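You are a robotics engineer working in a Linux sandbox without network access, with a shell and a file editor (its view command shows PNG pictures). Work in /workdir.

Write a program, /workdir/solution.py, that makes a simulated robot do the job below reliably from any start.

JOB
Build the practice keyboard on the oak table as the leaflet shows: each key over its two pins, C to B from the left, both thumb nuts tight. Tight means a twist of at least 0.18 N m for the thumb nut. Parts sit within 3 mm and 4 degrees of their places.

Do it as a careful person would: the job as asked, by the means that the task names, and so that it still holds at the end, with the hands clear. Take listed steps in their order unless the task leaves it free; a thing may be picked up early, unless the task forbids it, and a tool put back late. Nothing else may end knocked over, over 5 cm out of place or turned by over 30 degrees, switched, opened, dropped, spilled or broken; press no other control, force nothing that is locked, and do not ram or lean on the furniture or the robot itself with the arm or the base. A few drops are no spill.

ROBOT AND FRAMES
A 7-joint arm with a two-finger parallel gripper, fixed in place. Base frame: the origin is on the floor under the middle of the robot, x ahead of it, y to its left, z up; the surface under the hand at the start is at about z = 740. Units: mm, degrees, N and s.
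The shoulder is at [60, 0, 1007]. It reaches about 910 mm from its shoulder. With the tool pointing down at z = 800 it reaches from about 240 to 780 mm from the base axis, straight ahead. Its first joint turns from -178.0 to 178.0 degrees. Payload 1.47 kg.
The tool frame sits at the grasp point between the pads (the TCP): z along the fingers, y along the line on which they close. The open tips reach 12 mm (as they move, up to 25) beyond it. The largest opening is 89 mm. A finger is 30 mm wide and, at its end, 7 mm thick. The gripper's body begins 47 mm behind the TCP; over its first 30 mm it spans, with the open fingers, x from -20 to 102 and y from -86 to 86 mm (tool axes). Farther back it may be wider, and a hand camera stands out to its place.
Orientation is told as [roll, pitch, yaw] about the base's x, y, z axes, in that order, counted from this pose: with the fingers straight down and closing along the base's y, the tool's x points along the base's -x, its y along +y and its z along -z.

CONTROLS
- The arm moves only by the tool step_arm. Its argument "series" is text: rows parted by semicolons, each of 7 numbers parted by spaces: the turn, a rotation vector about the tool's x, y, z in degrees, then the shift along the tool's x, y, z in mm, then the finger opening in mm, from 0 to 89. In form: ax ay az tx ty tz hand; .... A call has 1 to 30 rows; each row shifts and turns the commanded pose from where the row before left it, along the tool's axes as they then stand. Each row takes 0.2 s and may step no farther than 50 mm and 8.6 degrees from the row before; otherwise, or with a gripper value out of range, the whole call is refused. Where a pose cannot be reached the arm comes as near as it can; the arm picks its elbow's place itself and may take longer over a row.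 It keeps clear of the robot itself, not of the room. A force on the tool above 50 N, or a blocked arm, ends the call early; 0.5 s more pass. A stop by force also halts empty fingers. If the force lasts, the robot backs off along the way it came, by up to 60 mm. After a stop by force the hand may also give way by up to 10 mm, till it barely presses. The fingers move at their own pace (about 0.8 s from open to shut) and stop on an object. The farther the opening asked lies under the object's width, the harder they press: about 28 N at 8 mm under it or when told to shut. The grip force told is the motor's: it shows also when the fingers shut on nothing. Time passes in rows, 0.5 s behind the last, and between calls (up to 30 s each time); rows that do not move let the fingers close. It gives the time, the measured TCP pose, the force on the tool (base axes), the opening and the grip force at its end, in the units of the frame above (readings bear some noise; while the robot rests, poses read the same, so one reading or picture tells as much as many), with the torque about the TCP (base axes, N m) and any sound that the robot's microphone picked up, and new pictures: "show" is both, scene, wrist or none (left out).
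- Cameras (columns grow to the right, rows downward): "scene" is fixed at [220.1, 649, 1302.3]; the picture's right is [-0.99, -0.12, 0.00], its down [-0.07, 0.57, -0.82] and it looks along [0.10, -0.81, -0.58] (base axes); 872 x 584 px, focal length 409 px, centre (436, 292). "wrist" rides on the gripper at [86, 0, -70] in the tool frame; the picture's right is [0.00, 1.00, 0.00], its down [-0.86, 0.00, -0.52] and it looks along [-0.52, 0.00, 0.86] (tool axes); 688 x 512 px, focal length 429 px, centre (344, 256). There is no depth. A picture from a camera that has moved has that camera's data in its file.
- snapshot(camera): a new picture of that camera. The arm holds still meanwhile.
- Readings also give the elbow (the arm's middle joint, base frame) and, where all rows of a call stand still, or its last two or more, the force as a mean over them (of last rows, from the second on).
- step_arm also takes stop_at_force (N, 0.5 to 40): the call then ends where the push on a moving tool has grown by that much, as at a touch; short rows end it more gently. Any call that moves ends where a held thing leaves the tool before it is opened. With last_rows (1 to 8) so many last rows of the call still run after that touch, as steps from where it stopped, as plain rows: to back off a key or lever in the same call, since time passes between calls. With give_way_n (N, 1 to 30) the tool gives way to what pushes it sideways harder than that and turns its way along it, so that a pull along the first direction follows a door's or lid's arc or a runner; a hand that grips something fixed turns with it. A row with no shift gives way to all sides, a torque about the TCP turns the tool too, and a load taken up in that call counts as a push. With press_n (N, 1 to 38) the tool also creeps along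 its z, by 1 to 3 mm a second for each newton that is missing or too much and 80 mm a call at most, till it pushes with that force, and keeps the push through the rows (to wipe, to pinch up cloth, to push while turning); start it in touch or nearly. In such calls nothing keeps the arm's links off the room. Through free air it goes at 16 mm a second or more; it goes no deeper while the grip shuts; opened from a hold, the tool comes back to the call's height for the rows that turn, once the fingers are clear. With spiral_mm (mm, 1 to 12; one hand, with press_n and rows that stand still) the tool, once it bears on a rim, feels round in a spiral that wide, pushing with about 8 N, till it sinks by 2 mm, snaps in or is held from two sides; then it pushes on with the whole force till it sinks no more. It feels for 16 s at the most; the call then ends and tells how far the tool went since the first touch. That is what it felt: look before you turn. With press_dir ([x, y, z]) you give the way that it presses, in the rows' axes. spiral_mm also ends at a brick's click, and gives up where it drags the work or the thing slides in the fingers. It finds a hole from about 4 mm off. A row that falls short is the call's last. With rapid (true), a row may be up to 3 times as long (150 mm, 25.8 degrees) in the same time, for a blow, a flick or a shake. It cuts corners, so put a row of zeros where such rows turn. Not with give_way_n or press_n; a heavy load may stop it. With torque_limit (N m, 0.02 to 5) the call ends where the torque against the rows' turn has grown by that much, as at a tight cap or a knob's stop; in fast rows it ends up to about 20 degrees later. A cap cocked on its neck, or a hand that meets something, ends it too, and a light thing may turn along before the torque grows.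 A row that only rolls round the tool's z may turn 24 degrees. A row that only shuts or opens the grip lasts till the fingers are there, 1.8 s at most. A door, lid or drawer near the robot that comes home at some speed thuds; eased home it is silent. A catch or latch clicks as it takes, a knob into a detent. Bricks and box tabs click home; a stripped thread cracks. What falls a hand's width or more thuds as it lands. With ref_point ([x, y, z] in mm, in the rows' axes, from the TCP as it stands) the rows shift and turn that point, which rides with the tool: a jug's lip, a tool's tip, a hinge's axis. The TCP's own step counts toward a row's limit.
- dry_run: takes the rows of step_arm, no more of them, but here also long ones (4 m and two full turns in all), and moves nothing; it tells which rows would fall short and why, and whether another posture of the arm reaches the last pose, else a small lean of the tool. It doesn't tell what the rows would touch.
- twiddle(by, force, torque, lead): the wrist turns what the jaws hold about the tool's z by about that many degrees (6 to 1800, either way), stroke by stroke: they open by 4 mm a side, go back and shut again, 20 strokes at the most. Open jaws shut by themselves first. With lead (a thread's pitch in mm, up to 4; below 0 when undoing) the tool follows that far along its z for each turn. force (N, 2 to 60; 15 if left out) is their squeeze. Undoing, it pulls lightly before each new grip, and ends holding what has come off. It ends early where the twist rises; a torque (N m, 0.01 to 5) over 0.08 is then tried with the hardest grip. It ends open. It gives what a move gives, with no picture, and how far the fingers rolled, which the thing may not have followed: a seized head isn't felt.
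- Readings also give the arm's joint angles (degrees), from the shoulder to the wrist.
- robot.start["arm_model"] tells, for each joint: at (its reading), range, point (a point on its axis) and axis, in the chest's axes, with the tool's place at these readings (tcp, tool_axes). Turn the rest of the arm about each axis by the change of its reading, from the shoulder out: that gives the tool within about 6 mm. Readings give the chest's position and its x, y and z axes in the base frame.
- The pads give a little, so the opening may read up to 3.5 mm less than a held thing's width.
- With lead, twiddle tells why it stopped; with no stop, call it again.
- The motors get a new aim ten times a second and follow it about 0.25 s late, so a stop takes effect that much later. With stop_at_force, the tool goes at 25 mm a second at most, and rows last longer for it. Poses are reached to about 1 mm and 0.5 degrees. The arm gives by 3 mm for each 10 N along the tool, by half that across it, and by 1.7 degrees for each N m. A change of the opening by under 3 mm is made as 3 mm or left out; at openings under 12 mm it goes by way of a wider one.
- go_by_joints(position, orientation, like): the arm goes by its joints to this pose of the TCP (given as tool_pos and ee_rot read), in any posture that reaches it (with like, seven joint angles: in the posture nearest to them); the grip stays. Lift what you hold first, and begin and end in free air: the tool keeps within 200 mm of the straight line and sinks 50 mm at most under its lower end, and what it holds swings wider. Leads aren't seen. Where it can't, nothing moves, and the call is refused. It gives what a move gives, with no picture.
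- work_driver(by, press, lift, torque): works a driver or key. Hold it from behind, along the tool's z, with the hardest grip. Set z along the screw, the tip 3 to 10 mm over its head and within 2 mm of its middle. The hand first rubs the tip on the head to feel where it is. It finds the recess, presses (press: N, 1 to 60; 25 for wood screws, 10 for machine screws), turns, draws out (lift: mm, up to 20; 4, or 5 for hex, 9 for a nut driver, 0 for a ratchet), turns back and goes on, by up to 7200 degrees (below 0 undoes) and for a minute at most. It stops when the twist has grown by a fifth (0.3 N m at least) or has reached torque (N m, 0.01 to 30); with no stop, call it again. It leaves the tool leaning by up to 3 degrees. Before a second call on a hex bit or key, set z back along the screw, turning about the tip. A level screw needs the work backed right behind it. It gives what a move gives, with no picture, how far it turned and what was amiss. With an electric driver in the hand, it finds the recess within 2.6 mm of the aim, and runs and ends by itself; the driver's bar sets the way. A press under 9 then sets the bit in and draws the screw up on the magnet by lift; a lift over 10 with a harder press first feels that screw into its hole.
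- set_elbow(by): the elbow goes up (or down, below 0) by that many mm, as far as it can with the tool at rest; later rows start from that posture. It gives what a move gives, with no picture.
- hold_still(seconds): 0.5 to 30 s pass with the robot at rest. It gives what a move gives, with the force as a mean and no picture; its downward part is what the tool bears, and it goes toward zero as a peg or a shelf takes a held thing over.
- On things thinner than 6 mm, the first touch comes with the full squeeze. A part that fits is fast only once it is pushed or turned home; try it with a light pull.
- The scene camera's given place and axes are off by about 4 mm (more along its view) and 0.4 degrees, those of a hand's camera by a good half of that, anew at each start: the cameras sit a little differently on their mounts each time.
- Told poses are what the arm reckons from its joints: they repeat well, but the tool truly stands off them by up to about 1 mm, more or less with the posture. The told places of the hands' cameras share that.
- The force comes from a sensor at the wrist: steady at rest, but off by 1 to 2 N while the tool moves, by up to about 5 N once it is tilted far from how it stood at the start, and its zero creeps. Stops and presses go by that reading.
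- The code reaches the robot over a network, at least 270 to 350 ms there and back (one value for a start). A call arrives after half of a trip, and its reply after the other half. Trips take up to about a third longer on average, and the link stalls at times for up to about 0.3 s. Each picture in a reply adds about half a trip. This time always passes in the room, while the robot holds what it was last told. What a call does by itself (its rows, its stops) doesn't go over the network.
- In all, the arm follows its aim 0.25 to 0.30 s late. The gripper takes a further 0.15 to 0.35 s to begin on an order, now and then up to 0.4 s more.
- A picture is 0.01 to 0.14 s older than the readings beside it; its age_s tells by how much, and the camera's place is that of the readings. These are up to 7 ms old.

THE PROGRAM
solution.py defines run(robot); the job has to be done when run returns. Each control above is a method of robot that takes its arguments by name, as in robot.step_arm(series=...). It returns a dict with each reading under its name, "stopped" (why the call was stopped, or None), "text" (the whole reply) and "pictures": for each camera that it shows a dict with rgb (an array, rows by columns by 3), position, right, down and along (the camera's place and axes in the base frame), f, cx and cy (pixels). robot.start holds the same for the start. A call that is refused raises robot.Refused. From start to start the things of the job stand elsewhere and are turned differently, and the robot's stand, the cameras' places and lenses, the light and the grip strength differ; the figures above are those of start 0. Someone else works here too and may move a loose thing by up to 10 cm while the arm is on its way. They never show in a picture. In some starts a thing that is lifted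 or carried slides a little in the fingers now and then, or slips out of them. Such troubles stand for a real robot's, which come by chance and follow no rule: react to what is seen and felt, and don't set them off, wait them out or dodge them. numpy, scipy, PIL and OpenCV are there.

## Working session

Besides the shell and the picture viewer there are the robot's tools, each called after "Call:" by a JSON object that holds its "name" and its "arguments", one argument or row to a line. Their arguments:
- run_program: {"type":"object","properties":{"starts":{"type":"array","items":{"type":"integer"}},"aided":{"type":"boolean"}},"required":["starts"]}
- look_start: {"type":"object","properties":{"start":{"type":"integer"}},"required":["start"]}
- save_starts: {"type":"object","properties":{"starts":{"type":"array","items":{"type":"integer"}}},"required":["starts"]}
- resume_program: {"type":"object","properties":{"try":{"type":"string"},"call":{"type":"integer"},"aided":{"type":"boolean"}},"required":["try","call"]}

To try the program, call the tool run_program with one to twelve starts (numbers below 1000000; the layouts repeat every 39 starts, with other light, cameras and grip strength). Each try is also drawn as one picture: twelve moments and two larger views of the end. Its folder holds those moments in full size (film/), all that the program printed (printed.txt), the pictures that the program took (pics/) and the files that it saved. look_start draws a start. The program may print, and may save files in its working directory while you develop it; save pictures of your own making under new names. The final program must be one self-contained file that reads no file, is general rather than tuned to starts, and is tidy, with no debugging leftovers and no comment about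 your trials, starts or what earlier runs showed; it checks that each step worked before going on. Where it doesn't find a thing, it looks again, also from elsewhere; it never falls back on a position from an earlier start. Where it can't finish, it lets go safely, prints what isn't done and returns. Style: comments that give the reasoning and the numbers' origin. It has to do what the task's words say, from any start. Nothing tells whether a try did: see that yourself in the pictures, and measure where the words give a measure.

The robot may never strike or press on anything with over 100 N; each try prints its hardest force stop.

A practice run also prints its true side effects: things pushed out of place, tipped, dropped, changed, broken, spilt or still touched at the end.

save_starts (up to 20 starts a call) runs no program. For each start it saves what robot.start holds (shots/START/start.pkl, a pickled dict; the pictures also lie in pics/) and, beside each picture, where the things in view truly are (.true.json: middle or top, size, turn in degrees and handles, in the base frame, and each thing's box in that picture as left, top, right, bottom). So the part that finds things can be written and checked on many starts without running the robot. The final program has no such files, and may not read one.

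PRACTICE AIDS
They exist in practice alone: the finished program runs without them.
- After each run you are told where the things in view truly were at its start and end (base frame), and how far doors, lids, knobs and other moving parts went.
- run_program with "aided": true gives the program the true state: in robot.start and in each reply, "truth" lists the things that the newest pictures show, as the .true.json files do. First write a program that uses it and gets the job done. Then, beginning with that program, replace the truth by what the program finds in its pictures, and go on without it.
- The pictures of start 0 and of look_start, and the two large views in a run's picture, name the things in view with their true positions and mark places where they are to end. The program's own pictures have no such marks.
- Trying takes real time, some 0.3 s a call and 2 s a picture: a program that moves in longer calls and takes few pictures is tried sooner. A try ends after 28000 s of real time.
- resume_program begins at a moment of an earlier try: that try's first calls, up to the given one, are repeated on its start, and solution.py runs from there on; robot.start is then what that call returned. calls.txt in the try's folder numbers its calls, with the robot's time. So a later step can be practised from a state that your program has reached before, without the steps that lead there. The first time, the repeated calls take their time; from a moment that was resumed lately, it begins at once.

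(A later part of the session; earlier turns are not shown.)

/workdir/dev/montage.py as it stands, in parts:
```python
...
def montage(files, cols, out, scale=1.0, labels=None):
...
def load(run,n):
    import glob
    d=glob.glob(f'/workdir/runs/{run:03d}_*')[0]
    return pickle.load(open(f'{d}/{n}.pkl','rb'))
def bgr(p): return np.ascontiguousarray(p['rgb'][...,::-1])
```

```bash
cd /workdir; ls; ls dev view runs; cat dev/lib0.py; cat dev/geo.py dev/montage.py
```

```text
dev
pics
runs
shots
solution.py
start0
view
dev:
ba.py
ba_frame.py
ba_key.py
ba_pins.py
e1.py
e2.py
far.py
frameP.pkl
geo.py
lib0.py
m2.py
montage.py
ortho.py
stats.py

runs:
002_start1
004_start0
005_start0
006_start0

view:
m1.png
m2.png
import numpy as np, cv2, pickle, time
from scipy.spatial.transform import Rotation as Rot
R0=np.diag([-1.,1.,-1.])
def rot_of(rpy): return Rot.from_euler('xyz',rpy,degrees=True).as_matrix()@R0
def rpy_of(R): return Rot.from_matrix(R@R0.T).as_euler('xyz',degrees=True)
def wrap(a): return (a+180)%360-180
def Rz(a): return Rot.from_euler('z',a,degrees=True).as_matrix()
def tool_R(head,lean=0,side=0):
    """head: azimuth of tool x (camera side); lean>0 swings the fingers toward the camera side"""
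    return Rz(head)@Rot.from_euler('y',-lean,degrees=True).as_matrix()@Rot.from_euler('x',side,degrees=True).as_matrix()@np.diag([1.,-1,-1])
def bearing(p): return np.degrees(np.arctan2(p[1],p[0]-60))
def head_of(R): return np.degrees(np.arctan2(R[0,1],-R[1,1]))
class Arm:
    def __init__(s,robot):
        s.robot=robot; s.r=robot.start; s.hand=89.; s.n=0
        s.sync()
    def sync(s):
        s.p=np.array(s.r['tool_pos'],float); s.R=rot_of(s.r['ee_rot'])
    def rows(s,p,R,hand=None,step=45,turn=8):
        if hand is not None: s.hand=hand
        p=np.array(p,float)
        h0,h1=head_of(s.R),head_of(R)
        j0=bearing(s.p)-h0; j7=s.r['joint angles'][6]; j0=j7+wrap(j0-j7)
        dh=wrap(h1-h0)
        j1=j0+wrap(bearing(p)-bearing(s.p))-dh
        if j1>180: dh+=360
        elif j1<-180: dh-=360
        A=Rz(-h0)@s.R; B=Rz(-h1)@R
        rv=Rot.from_matrix(A.T@B).as_rotvec(degrees=True)
        n=int(max(1,np.ceil(np.linalg.norm(p-s.p)/step),np.ceil((np.linalg.norm(rv)+abs(dh))/turn)))
        d=(p-s.p)/n; out=[]; Rk=s.R
        for k in range(1,n+1):
            Rn=Rz(h0+dh*k/n)@A@Rot.from_rotvec(rv*k/n,degrees=True).as_matrix()
            out.append(' '.join('%.3f'%v for v in (*Rot.from_matrix(Rk.T@Rn).as_rotvec(degrees=True),*(Rk.T@d),s.hand))); Rk=Rn
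        s.p=p; s.R=R
        return out
    def go(s,p,R,hand=None,show='none',step=45,turn=8,still=0,**kw):
        rows=s.rows(p,R,hand,step,turn)+['0 0 0 0 0 0 %.1f'%s.hand]*still
        while rows:
            s.r=s.robot.step_arm(series='; '.join(rows[:30]),show=show if len(rows)<=30 else 'none',**kw); rows=rows[30:]
        e=np.array(s.r['tool_pos'])-s.p; er=Rot.from_matrix(rot_of(s.r['ee_rot'])@s.R.T).as_rotvec(degrees=True)
        print('go',np.round(p,1),'err',e.round(1),er.round(2),s.r['wrist_force'],s.r['width'],s.r['grasp_force'],s.r['stopped'],s.r['joint angles'])
        return s.r
    def snap(s,name,cam='wrist'):
        r=s.robot.snapshot(camera=cam)
        pic=dict(r['pictures'][cam]); pic['reading']={k:v for k,v in s.r.items() if k not in('pictures','truth')}
        pic['truth']=r.get('truth')
        pickle.dump(pic,open(name+'.pkl','wb'))
        return pic
def look_pose(target,dist,head,lean):
    R=tool_R(head,lean)
    al=R@np.array([-0.517,0,0.856])
    return np.array(target)-al*dist-R@np.array([86,0,-70.]),R
class Kin:
    def __init__(s,start):
        m=start['arm_model'];C=np.array(start['chest axes']).T;o=np.array(start['chest position'])
        s.at=np.array(m['at']);s.rng=np.array(m['range']);s.pt=np.array(m['point'])@C.T+o;s.ax=np.array(m['axis'])@C.T
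        s.ax/=np.linalg.norm(s.ax,axis=1)[:,None];s.tcp=C@m['tcp']+o;s.Rt=C@np.array(m['tool_axes']).T
    def fk(s,q):
        R=np.eye(3);t=np.zeros(3);A=[];Pt=[]
        for i in range(7):
            A.append(R@s.ax[i]);Pt.append(R@s.pt[i]+t)
            Ri=cv2.Rodrigues(s.ax[i]*np.radians(q[i]-s.at[i]))[0];t=R@(s.pt[i]-Ri@s.pt[i])+t;R=R@Ri
        p=R@s.tcp+t;A=np.array(A);Pt=np.array(Pt)
        return p,R@s.Rt,np.vstack([np.cross(A,p-Pt).T,300*A.T]),Pt
    def ik(s,p,R):
        b=bearing(p);q=np.array([b,15,0,110,0,50,wrap(b-head_of(R))]);fr=[0,1,3,4,5,6]
        for it in range(60):
            p1,R1,J,_=s.fk(q);e=np.r_[p-p1,300*Rot.from_matrix(R@R1.T).as_rotvec()]
            if np.linalg.norm(e)<.05: return q if np.all((q>s.rng[:,0])&(q<s.rng[:,1])) else None
            J=J[:,fr];d=np.degrees(np.linalg.solve(J.T@J+25*np.eye(6),J.T@e));q[fr]+=d*min(1,15/abs(d).max())
        return None
from montage import *
import numpy as np
def ray(p,u,v): return np.array(p['along'])+(u-p['cx'])/p['f']*np.array(p['right'])+(v-p['cy'])/p['f']*np.array(p['down'])
def tri(obs):
    A=np.zeros((3,3));b=np.zeros(3)
    for p,u,v in obs:
        d=ray(p,u,v);d/=np.linalg.norm(d);M=np.eye(3)-np.outer(d,d);A+=M;b+=M@np.array(p['position'])
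    return np.linalg.solve(A,b)
def onz(p,u,v,z):
    d=ray(p,u,v);P=np.array(p['position']);return P+d*(z-P[2])/d[2]
def crop(p,u,v,r=40,s=8):
    im=bgr(p) if isinstance(p,dict) else p
    M=np.array([[s,0,-(u-r)*s],[0,s,-(v-r)*s]],float)
    return cv2.warpAffine(im,M,(2*r*s,2*r*s),flags=cv2.INTER_CUBIC)
import sys, cv2, numpy as np
def montage(files, cols, out, scale=1.0, labels=None):
    ims=[cv2.imread(f) if isinstance(f,str) else f for f in files]
    ims=[cv2.resize(i,None,fx=scale,fy=scale,interpolation=cv2.INTER_AREA if scale<1 else cv2.INTER_CUBIC) for i in ims]
    h=max(i.shape[0] for i in ims); w=max(i.shape[1] for i in ims)
    rows=(len(ims)+cols-1)//cols
    M=np.zeros((rows*h,cols*w,3),np.uint8)
    for k,i in enumerate(ims):
        r,c=divmod(k,cols); M[r*h:r*h+i.shape[0],c*w:c*w+i.shape[1]]=i
        if labels: cv2.putText(M,str(labels[k]),(c*w+4,r*h+20),0,0.7,(0,255,255),2)
    cv2.imwrite(out,M)
import pickle
def load(run,n):
    import glob
    d=glob.glob(f'/workdir/runs/{run:03d}_*')[0]
    return pickle.load(open(f'{d}/{n}.pkl','rb'))
def bgr(p): return np.ascontiguousarray(p['rgb'][...,::-1])
```

```bash
cd /workdir; cat dev/ba.py; cat dev/ba_frame.py; cat dev/m2.py; cat dev/ortho.py; cat dev/e2.py
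```

```text
from geo import *
from scipy.spatial.transform import Rotation as Rot
from scipy.optimize import least_squares
from scipy.ndimage import map_coordinates
def cam_of(p):
    R=np.array([p['right'],p['down'],p['along']]).T
    U,_,V=np.linalg.svd(R); return U@V,np.array(p['position'],float)
def finger_mask():
    m=np.zeros((512,688),np.uint8)
    cv2.fillPoly(m,[np.array([[135,328],[182,328],[206,412],[170,512],[0,512],[0,470],[35,470]])],1)
    m|=m[:,::-1]; m[:,344:]=np.maximum(m[:,344:],np.roll(m,12,1)[:,344:]); return m>0
FM=finger_mask()
def box_edges(lo,hi,c,kind='sil'):
    """edges of a box; c camera in the box's frame. kind: sil, top"""
    out=[];B=np.array([lo,hi],float)
    front=lambda ax,s:(c[ax]>B[1,ax]) if s else (c[ax]<B[0,ax])
    for ax in range(3):
        a,b=[k for k in range(3) if k!=ax]
        for sa in (0,1):
            for sb in (0,1):
                ok=front(a,sa)!=front(b,sb) if kind=='sil' else (b==2 and sb==1)
                if ok and ax!=2: out.append((ax,a,sa,b,sb))
    return out
def edge_pts(lo,hi,e,t):
    ax,a,sa,b,sb=e;B=np.array([lo,hi],float);P=np.zeros((len(t),3))
    P[:,ax]=B[0,ax]+t*(B[1,ax]-B[0,ax]);P[:,a]=B[sa,a];P[:,b]=B[sb,b];return P
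def search(ch,uv,n,r,sign=0,mask=FM):
    s=np.arange(-r-1,r+1.01,.5);t=np.c_[-n[:,1],n[:,0]]
    prof=0
    for o in (-1,0,1):
        q=uv[:,None]+s[None,:,None]*n[:,None]+o*t[:,None]
        prof=prof+np.stack([map_coordinates(c,[q[...,1]-.5,q[...,0]-.5],order=1,mode='nearest') for c in ch],-1)/3
    g=prof[:,2:]-prof[:,:-2]; s=s[1:-1]
    g=np.linalg.norm(g,axis=-1) if sign==0 else np.maximum(sign*g[...,0],0)
    k=np.clip(g.argmax(1),1,len(s)-2);i=np.arange(len(k))
    w=np.maximum(g-.5*g[i,k][:,None],0)*(abs(s[None]-s[k][:,None])<=1.5)
    d=(w*s).sum(1)/np.maximum(w.sum(1),1e-9)
    x=np.round(uv).astype(int);ok=(x[:,0]>5)&(x[:,0]<682)&(x[:,1]>5)&(x[:,1]<506)
    ok[ok]&=~mask[x[ok,1],x[ok,0]]
    return uv+d[:,None]*n,np.where(ok,g[i,k],0)
class BA:
    def __init__(s,views,P,free,prior={}):
        s.views=views;s.P=dict(P);s.free=list(free);s.prior=prior
        for k in ('mx','my','mz','rx','ry','rz','k1','df'): s.P.setdefault(k,0.)
        s.cams=[cam_of(p) for p in views]
    def cam(s,i,P):
        R,c=s.cams[i]
        c=c+R@np.array([P['mx'],P['my'],P['mz']])+np.array([P.get(f'{a}{i}',0) for a in ('ex','ey','ez')])
        R=Rot.from_rotvec([P.get(f'{a}{i}',0) for a in ('ax','ay','az')],degrees=True).as_matrix()@R@Rot.from_rotvec([P['rx'],P['ry'],P['rz']],degrees=True).as_matrix()
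        return R,c
    def proj(s,i,X,P,cam=None):
        R,c=cam or s.cam(i,P);Y=(X-c)@R;x=Y[:,:2]/Y[:,2:]
        x=x*(1+P['k1']*(x**2).sum(1,keepdims=True))
        return x*(s.views[i]['f']+P['df'])+[344,256]
    def solve(s,obs):
        x0=np.array([s.P.get(k,0.) for k in s.free])
        def res(x):
            P=dict(s.P);P.update(zip(s.free,x));cams=[s.cam(i,P) for i in range(len(s.views))]
            r=[((s.proj(i,fn(P),P,cams[i])-q)*n).sum(1) for i,fn,q,n in obs]
            r.append([(P[k]-m)/sd*.3 for k,(m,sd) in s.prior.items() if k in s.free])
            return np.concatenate(r)
        x=x0.copy();npri=sum(k in s.free for k in s.prior)
        for sc in (3,1.5,.7,.5,.4,.4):
            r=res(x);J=np.stack([(res(x+1e-4*e)-r)/1e-4 for e in np.eye(len(x))],1)
            w=1/(1+(r/sc)**2)
            if npri: w[-npri:]=1
            H=J.T@(J*w[:,None])+1e-6*np.eye(len(x));x=x-np.linalg.solve(H,J.T@(w*r))
        s.P.update(zip(s.free,x)); print('n',len(r),'med',np.median(abs(r)).round(3)); s.sd=dict(zip(s.free,.3*np.sqrt(np.diag(np.linalg.inv(H)))))
def W(P,X,pre=''):
    return X@Rot.from_euler('z',P[pre+'th'],degrees=True).as_matrix().T+[P[pre+'x'],P[pre+'y'],0]
def Winv(P,c,pre=''):
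    return (c-[P[pre+'x'],P[pre+'y'],0])@Rot.from_euler('z',P[pre+'th'],degrees=True).as_matrix()
def box_obs(B,i,boxfn,ch,r,sign,kind='sil',pre='',sp=4,minG=8,keep=None,inset=1.):
    P=B.P;lo,hi=boxfn(P);out=[];c=Winv(P,B.cam(i,P)[1],pre)
    cen=B.proj(i,W(P,(np.array([lo])+hi)/2,pre),P)
    for e in box_edges(lo,hi,c,kind):
        if keep and not keep(e): continue
        L=hi[e[0]]-lo[e[0]];t=np.linspace(inset/L,1-inset/L,max(3,int(L/sp)))
        X=W(P,edge_pts(lo,hi,e,t),pre);X2=W(P,edge_pts(lo,hi,e,t+.001),pre)
        uv=B.proj(i,X,P);d=B.proj(i,X2,P)-uv;d/=np.linalg.norm(d,axis=1)[:,None];n=np.c_[d[:,1],-d[:,0]]
        n*=np.sign(((uv-cen)*n).sum(1))[:,None]
        q,g=search(ch,uv,n,r,sign);ok=g>minG
        if ok.any(): out.append((i,(lambda P,e=e,t=t[ok]:W(P,edge_pts(*boxfn(P),e,t),pre)),q[ok],n[ok]))
    return out
def draw(B,i,obs,s=2,extra=[]):
    im=cv2.resize(bgr(B.views[i]),None,fx=s,fy=s,interpolation=cv2.INTER_CUBIC)
    for j,fn,q,n in obs:
        if j==i:
            for a in B.proj(i,fn(B.P),B.P): cv2.circle(im,tuple(np.round((a*s-.5)*16).astype(int)),16,(255,255,0),-1,cv2.LINE_AA,4)
    for X in extra:
        for a in B.proj(i,X,B.P): cv2.circle(im,tuple(np.round((a*s-.5)*16).astype(int)),16,(255,0,255),-1,cv2.LINE_AA,4)
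    return im
from ba import *
V=[load(5,'f%d'%i) for i in range(12)]
P=dict(x=520,y=-83,th=0,hw=81,f0=-140,f1=-77.6,fz=758,bz=755,b0=78,b1=96,bt=769,bb=766,rw=3,rt=769,rb=767,d0=-152,d1=106.7,dw=111.5,hw2=81,hw3=81)
free='x y th hw hw2 hw3 f0 f1 fz bz b0 b1 bt bb rw rt rb d1 dw mx my mz rx ry rz'.split()
prior={}
for i in range(12):
    for a in ('ex','ey','ez'): prior[f'{a}{i}']=(0,.03);
    for a in ('ax','ay','az'): prior[f'{a}{i}']=(0,.005)
B=BA(V,P,free,prior)
boxes=dict(front=lambda P:([P['f0'],-P['hw'],P['bz']],[P['f1'],P['hw'],P['fz']]),
 back=lambda P:([P['b0'],-P['hw2'],P['bb']],[P['b1'],P['hw2'],P['bt']]),
 red=lambda P:([-P['rw'],-P['hw3'],P['rb']],[P['rw'],P['hw3'],P['rt']]),
 board=lambda P:([-60,-P['dw'],740],[P['d1'],P['dw'],P['bz']]))
def observe(r):
    obs=[]
    for i,p in enumerate(V):
        im=p['rgb'].astype(float);R,G,Bl=im[...,0],im[...,1],im[...,2]
        obs+=box_obs(B,i,boxes['front'],[R],r,1,sp=6)+box_obs(B,i,boxes['back'],[R],r,1,sp=6)+box_obs(B,i,boxes['red'],[G],min(r,3),1,sp=3,minG=15)
        obs+=box_obs(B,i,boxes['board'],[G],min(r,3),-1,kind='top',sp=10,keep=lambda e:not(e[0]==1 and e[2]==0))
    return obs
for r in (10,10,4,2): obs=observe(r);B.solve(obs)
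print({k:round(float(v),3) for k,v in B.P.items()})
B.free+=['k1','df'];B.solve(obs);print({k:round(float(v),3) for k,v in B.P.items()})
B.P['k1']=B.P['df']=0;B.free=free+list(prior);B.solve(obs);obs=observe(2);B.solve(obs)
print({k:round(float(v),3) for k,v in B.P.items() if k not in prior})
for i in range(12): print(i,[round(float(B.P[f'{a}{i}']),2) for a in ('ex','ey','ez','ax','ay','az')])
pickle.dump(B.P,open('frameP.pkl','wb'))
P=B.P
pins=np.array([[u,(k-5.5)*13.5,z] for u in (0,46) for k in range(12) for z in (793,)]+[[u,v,z] for u,z in((-15,810),(75,789),(-15,755),(75,755)) for v in (-97,97)])
montage([draw(B,i,obs,1.5,[W(P,pins)]) for i in (1,2,4,10)],2,'../view/m1.png')
from ba import *
FP=pickle.load(open('frameP.pkl','rb'));M={k:FP[k] for k in 'mx my mz rx ry rz'.split()}
def fixed(p):
    R,c=BA([p],M,[]).cam(0,M);q=dict(p);q.update(position=c,right=R[:,0],down=R[:,1],along=R[:,2]);return q
def L(n,run=5): return fixed(load(run,n))
if __name__=='__main__':
    s0,s1,s2,b0,f0=[L(n) for n in('s0','s1','s2','b0','f0')]
    def loc(X,o,d): X=X-o;return np.array([X[:2]@d,X[1]*d[0]-X[0]*d[1],X[2]+o[2]]).round(1)
    h=onz(s0,685/2,(220+300)/2,758);g=onz(s0,885/2,(225+300)/2,758);d=(g-h)[:2];print(h,np.linalg.norm(d));d/=np.linalg.norm(d)
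    print('tail',loc(onz(s0,560,266,758),h,d),'cap base',loc(onz(s1,151,(822-600+300)/2,758),h,d))
    print('cap top back',loc(onz(s1,134,(790-300)/2,770),h,d),loc(onz(s1,134,(849-300)/2,770),h,d))
    print('cap top front',loc(onz(s0,137,(188+300)/2,770),h,d),loc(onz(s0,137,(233+300)/2,770),h,d))
    print('s2 front',loc(onz(s2,143,(1357-900)/2,740),h,d),loc(onz(s2,137,(1430-900)/2,770),h,d),loc(onz(s2,134,(1393-900)/2,758),h,d))
    # block
    h=onz(s0,373.5,105.5,772);g=onz(s0,581.5,98.5,772);d=(g-h)[:2];print(h,np.linalg.norm(d));d/=np.linalg.norm(d)
    for n,u,v in [('back',637,66),('back',638,129),('seam',215,78),('slope top',135,81),('slope top',135,144)]: print(n,loc(onz(s0,u,v,772),h,d))
    for z in (750,754,758,762): print('slope foot',z,loc(onz(s0,88,97,z),h,d),loc(onz(s0,89,155,z),h,d))
    print(loc(tri([(s0,88,97),(b0,110,287)]),h,d))
    print('hole dia',np.linalg.norm(onz(s1,238,44,772)-onz(s1,262.5,44,772)),np.linalg.norm(onz(s1,532,35,772)-onz(s1,556.5,35,772)))
    print('nut',np.linalg.norm(onz(s1,1208/2,(845-300)/2,754)-onz(s1,1354/2,(845-300)/2,754)),np.linalg.norm(onz(s1,1263/2,(845-300)/2,754)-onz(s1,1300/2,(845-300)/2,754)),onz(s1,1281/2,(845-300)/2,754))
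    a,b=onz(f0,271.5,499.5,754),onz(f0,517.5,474,754);print('rail',np.linalg.norm(a-b),(a+b)/2)
    print('slip',[Winv(FP,tri(o)).round(1) for o in ([(f0,202,432),(L('f2'),184,487)],)])
    montage([crop(f0,275,480,30,10),crop(s1,250,44,30,10),crop(b0,355,205,30,10),crop(L('f2'),200,470,30,10),crop(L('f4'),40,390,60,5),crop(b0,550,200,50,6)],3,'../view/m1.png',.7)
from geo import *
import json
def ortho(p,z,x0,x1,y0,y1,res):
    xs=np.arange(x1,x0,-res);ys=np.arange(y1,y0,-res)
    X=np.stack([*np.meshgrid(xs,ys,indexing='ij'),np.full((len(xs),len(ys)),z)],-1)-p['position']
    d=X@p['along'];u=X@p['right']/d*p['f']+p['cx']-.5;v=X@p['down']/d*p['f']+p['cy']-.5
    return cv2.remap(bgr(p),u.astype(np.float32),v.astype(np.float32),cv2.INTER_LINEAR)
if __name__=='__main__':
  ims=[];S=[6,14,17,18,33,35,12,30,36]
  for s in S:
    d=pickle.load(open(f'../shots/{s}/start.pkl','rb'));im=ortho(d['pictures']['scene'],750,-100,1050,-600,1050,2.5)
    px=lambda x,y:(int((1050-y)/2.5),int((1050-x)/2.5))
    for r in (720,835): cv2.circle(im,px(60,0),int(r/2.5),(0,255,255),1)
    ims.append(im)
  montage(ims,3,'../view/m1.png',1,S)
def run(robot):
    a=Arm(robot);K=Kin(robot.start)
    def jump(p,R):
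        p=np.array(p,float);q=K.ik(p,R)
        t=a.r['t'];a.r=robot.go_by_joints(position=list(map(float,p)),orientation=list(map(float,rpy_of(R))),like=list(map(float,q)))
        a.p,a.R=p,R
        print('jump',p,q.round(1),a.r['tool_pos'],a.r['ee_rot'],a.r['joint angles'],a.r['t']-t)
    R=tool_R(0)
    jump([495,-6,900],R); print(a.r['text'])
    a.go(a.p,R,still=2)
    for z in (860,850,848,846,844,842,840): a.go([495,-6,z],R,step=10)
    for y in (-5.8,-5.6,-5.4,-5.2,-5,-4.5,-4,-4.2,-4.4,-4.6,-4.8,-5,-5.5,-6): a.go([495,y,840],R)
    for x in (495.3,495.6,496,496.5,497,496.7,496.4,496,495.5,495): a.go([x,-6,840],R)
    for h in (.1,.2,.3,.5,.7,.5,.3,.1,0): a.go([495,-6,840],tool_R(h))
    a.go([495,-6,900],R)
    jump([640,20+100,850],tool_R(90))
    jump([400,380,850],tool_R(90))
    for w in (89,50,28,13,0):
        a.go([400,400,790],tool_R(90),hand=w,still=5)
        a.go([400,400,745],tool_R(90),step=2,stop_at_force=3)
        a.sync(); print(robot.hold_still(seconds=.5)['text'].replace('\n',' | ')[:200])
    a.go([400,400,900],tool_R(90),hand=89)
    jump([240,470,1130],tool_R(90))
    for w in (89,36,19,0):
        a.go(a.p,a.R,hand=w,still=5);a.snap('g90_%d'%w,'scene');a.snap('gw_%d'%w)
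    jump([240,470,1130],tool_R(180));a.snap('g180','scene')
    jump([240,470,1130],tool_R(-70));a.go(a.p,a.R,hand=19,still=5);a.snap('g270','scene')
    jump([470.8,207.5,860],tool_R(89.66));a.snap('k0')
    a.go([470.7,207.5,772.5],a.R,step=15);a.snap('k1')
    a.go(a.p,a.R,hand=0,still=5);a.snap('k2')
    a.go([470.7,207.5,860],a.R,step=15);a.snap('k3')
    print(robot.hold_still(seconds=1)['text'])
    jump([491,-6.1,860],tool_R(-.1));a.go([491,-6.1,831],a.R,step=15);a.snap('k4')
```

View /workdir/start0/pics/000_scene.png

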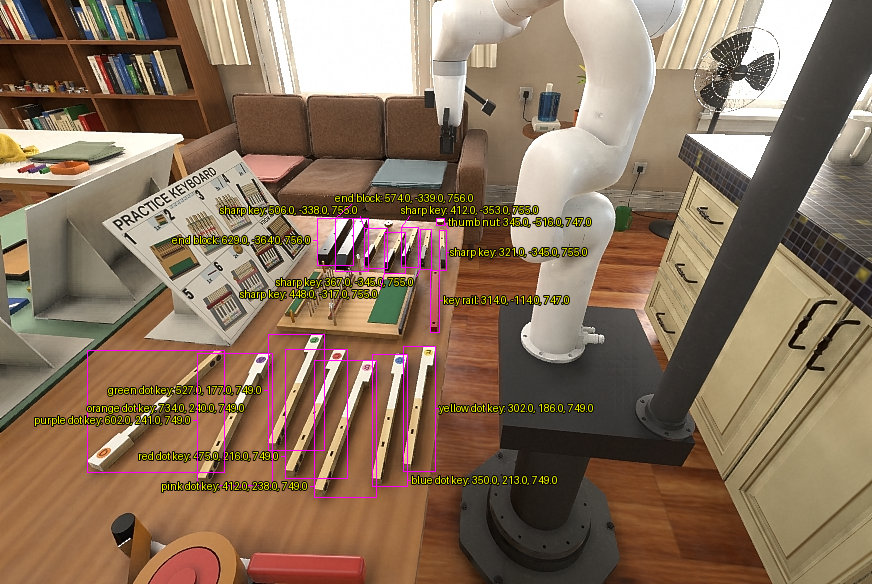

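View /workdir/start0/pics/000_wrist.png

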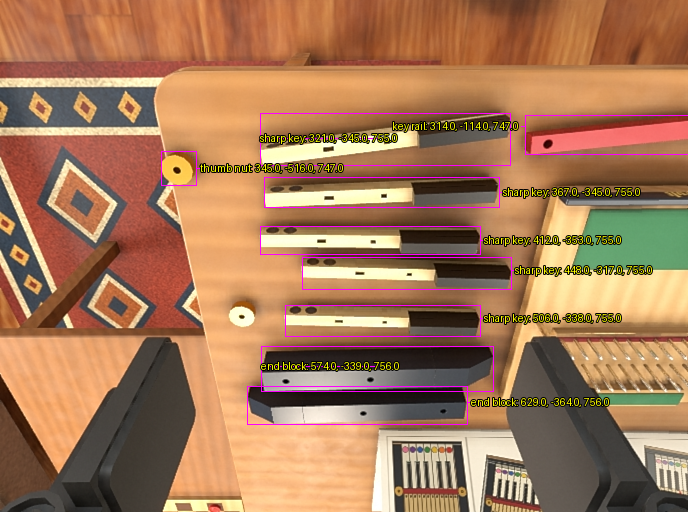

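```bash
cd /workdir/dev; python -c "
from montage import *
montage([bgr(load(6,n)) for n in ('k0','k1','k2','k3','k4','gw_36')],3,'../view/m1.png',.9,['k0','k1','k2','k3','k4','gw36'])
montage([bgr(load(5,n)) for n in ('f0','f2','f4','w0','w3','w5','s0','s1','b0')],3,'../view/m2.png',.9,['f0','f2','f4','w0','w3','w5','s0','s1','b0'])
"; cat ../shots/6/pics/*scene.true.json | head -c 2500; ls ../shots/6 ../shots/6/pics; cat ../runs/006_start0/calls.txt | tail -5
```

```text
{"time_s": 0.0, "things": [{"name": "red dot key", "centre": [159.0, 576.0, 749.0], "size": [22.0, 250.0, 18.0], "yaw": -130.0, "tilt": 0, "foot_top_z": [740.0, 758.0], "box": [451, 227, 497, 267]}, {"name": "orange dot key", "centre": [349.0, 802.0, 749.0], "size": [22.0, 250.0, 18.0], "yaw": -127.0, "tilt": 0, "foot_top_z": [740.0, 758.0], "box": [512, 209, 564, 242]}, {"name": "yellow dot key", "centre": [51.0, 477.0, 749.0], "size": [22.0, 250.0, 18.0], "yaw": 36.0, "tilt": 0, "foot_top_z": [740.0, 758.0], "box": [423, 234, 448, 280]}, {"name": "green dot key", "centre": [207.0, 595.0, 749.0], "size": [22.0, 250.0, 18.0], "yaw": 45.0, "tilt": 0, "foot_top_z": [740.0, 758.0], "box": [467, 227, 511, 268]}, {"name": "blue dot key", "centre": [131.0, 477.0, 749.0], "size": [22.0, 250.0, 18.0], "yaw": 45.0, "tilt": 0, "foot_top_z": [740.0, 758.0], "box": [438, 239, 479, 284]}, {"name": "purple dot key", "centre": [276.0, 651.0, 749.0], "size": [22.0, 250.0, 18.0], "yaw": 30.0, "tilt": 0, "foot_top_z": [740.0, 758.0], "box": [498, 222, 527, 264]}, {"name": "pink dot key", "centre": [163.0, 509.0, 749.0], "size": [22.0, 250.0, 18.0], "yaw": 45.0, "tilt": 0, "foot_top_z": [740.0, 758.0], "box": [451, 236, 491, 281]}, {"name": "sharp key", "centre": [451.0, 50.0, 755.0], "size": [12.0, 198.0, 30.0], "yaw":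 -137.0, "tilt": 0, "foot_top_z": [740.0, 770.0], "box": [510, 355, 567, 433]}, {"name": "sharp key", "centre": [487.0, 104.0, 755.0], "size": [12.0, 198.0, 30.0], "yaw": -132.0, "tilt": 0, "foot_top_z": [740.0, 770.0], "box": [526, 344, 589, 415]}, {"name": "sharp key", "centre": [531.0, 118.0, 755.0], "size": [12.0, 198.0, 30.0], "yaw": -140.0, "tilt": 0, "foot_top_z": [740.0, 770.0], "box": [548, 344, 607, 417]}, {"name": "sharp key", "centre": [534.0, 168.0, 755.0], "size": [12.0, 198.0, 30.0], "yaw": -134.0, "tilt": 0, "foot_top_z": [740.0, 770.0], "box": [548, 331, 611, 398]}, {"name": "sharp key", "centre": [592.0, 186.0, 755.0], "size": [12.0, 198.0, 30.0], "yaw": 42.0, "tilt": 0, "foot_top_z": [740.0, 770.0], "box": [574, 333, 637, 400]}, {"name": "end block", "centre": [628.0, 216.0, 756.0], "size": [28.0, 250.0, 32.0], "yaw": -133.0, "tilt": 0, "foot_top_z": [740.0, 772.0], "box": [577, 323, 671, 403]}, {"name": "end block", "centre": [697.0, 264.0, 756.0], "size": [28.0, 250.0, 32.0], "yaw": -134.0, "tilt": 0, "foot_top_z": [740.0, 772.0], "box": [605, 317, 702, 395]}, {"name": "key rail", "centre": [255.0, 291.0, 747.0], "size": [222.0, 15.0, 14.0../shots/6:
pics
start.pkl

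../shots/6/pics:
000_scene.json
000_scene.png
000_scene.true.json
000_wrist.json
000_wrist.png
000_wrist.true.json
87 136.7 s snapshot
88 138.7 s hold_still
89 141.0 s go_by_joints
90 142.3 s step_arm
91 142.7 s snapshot
```

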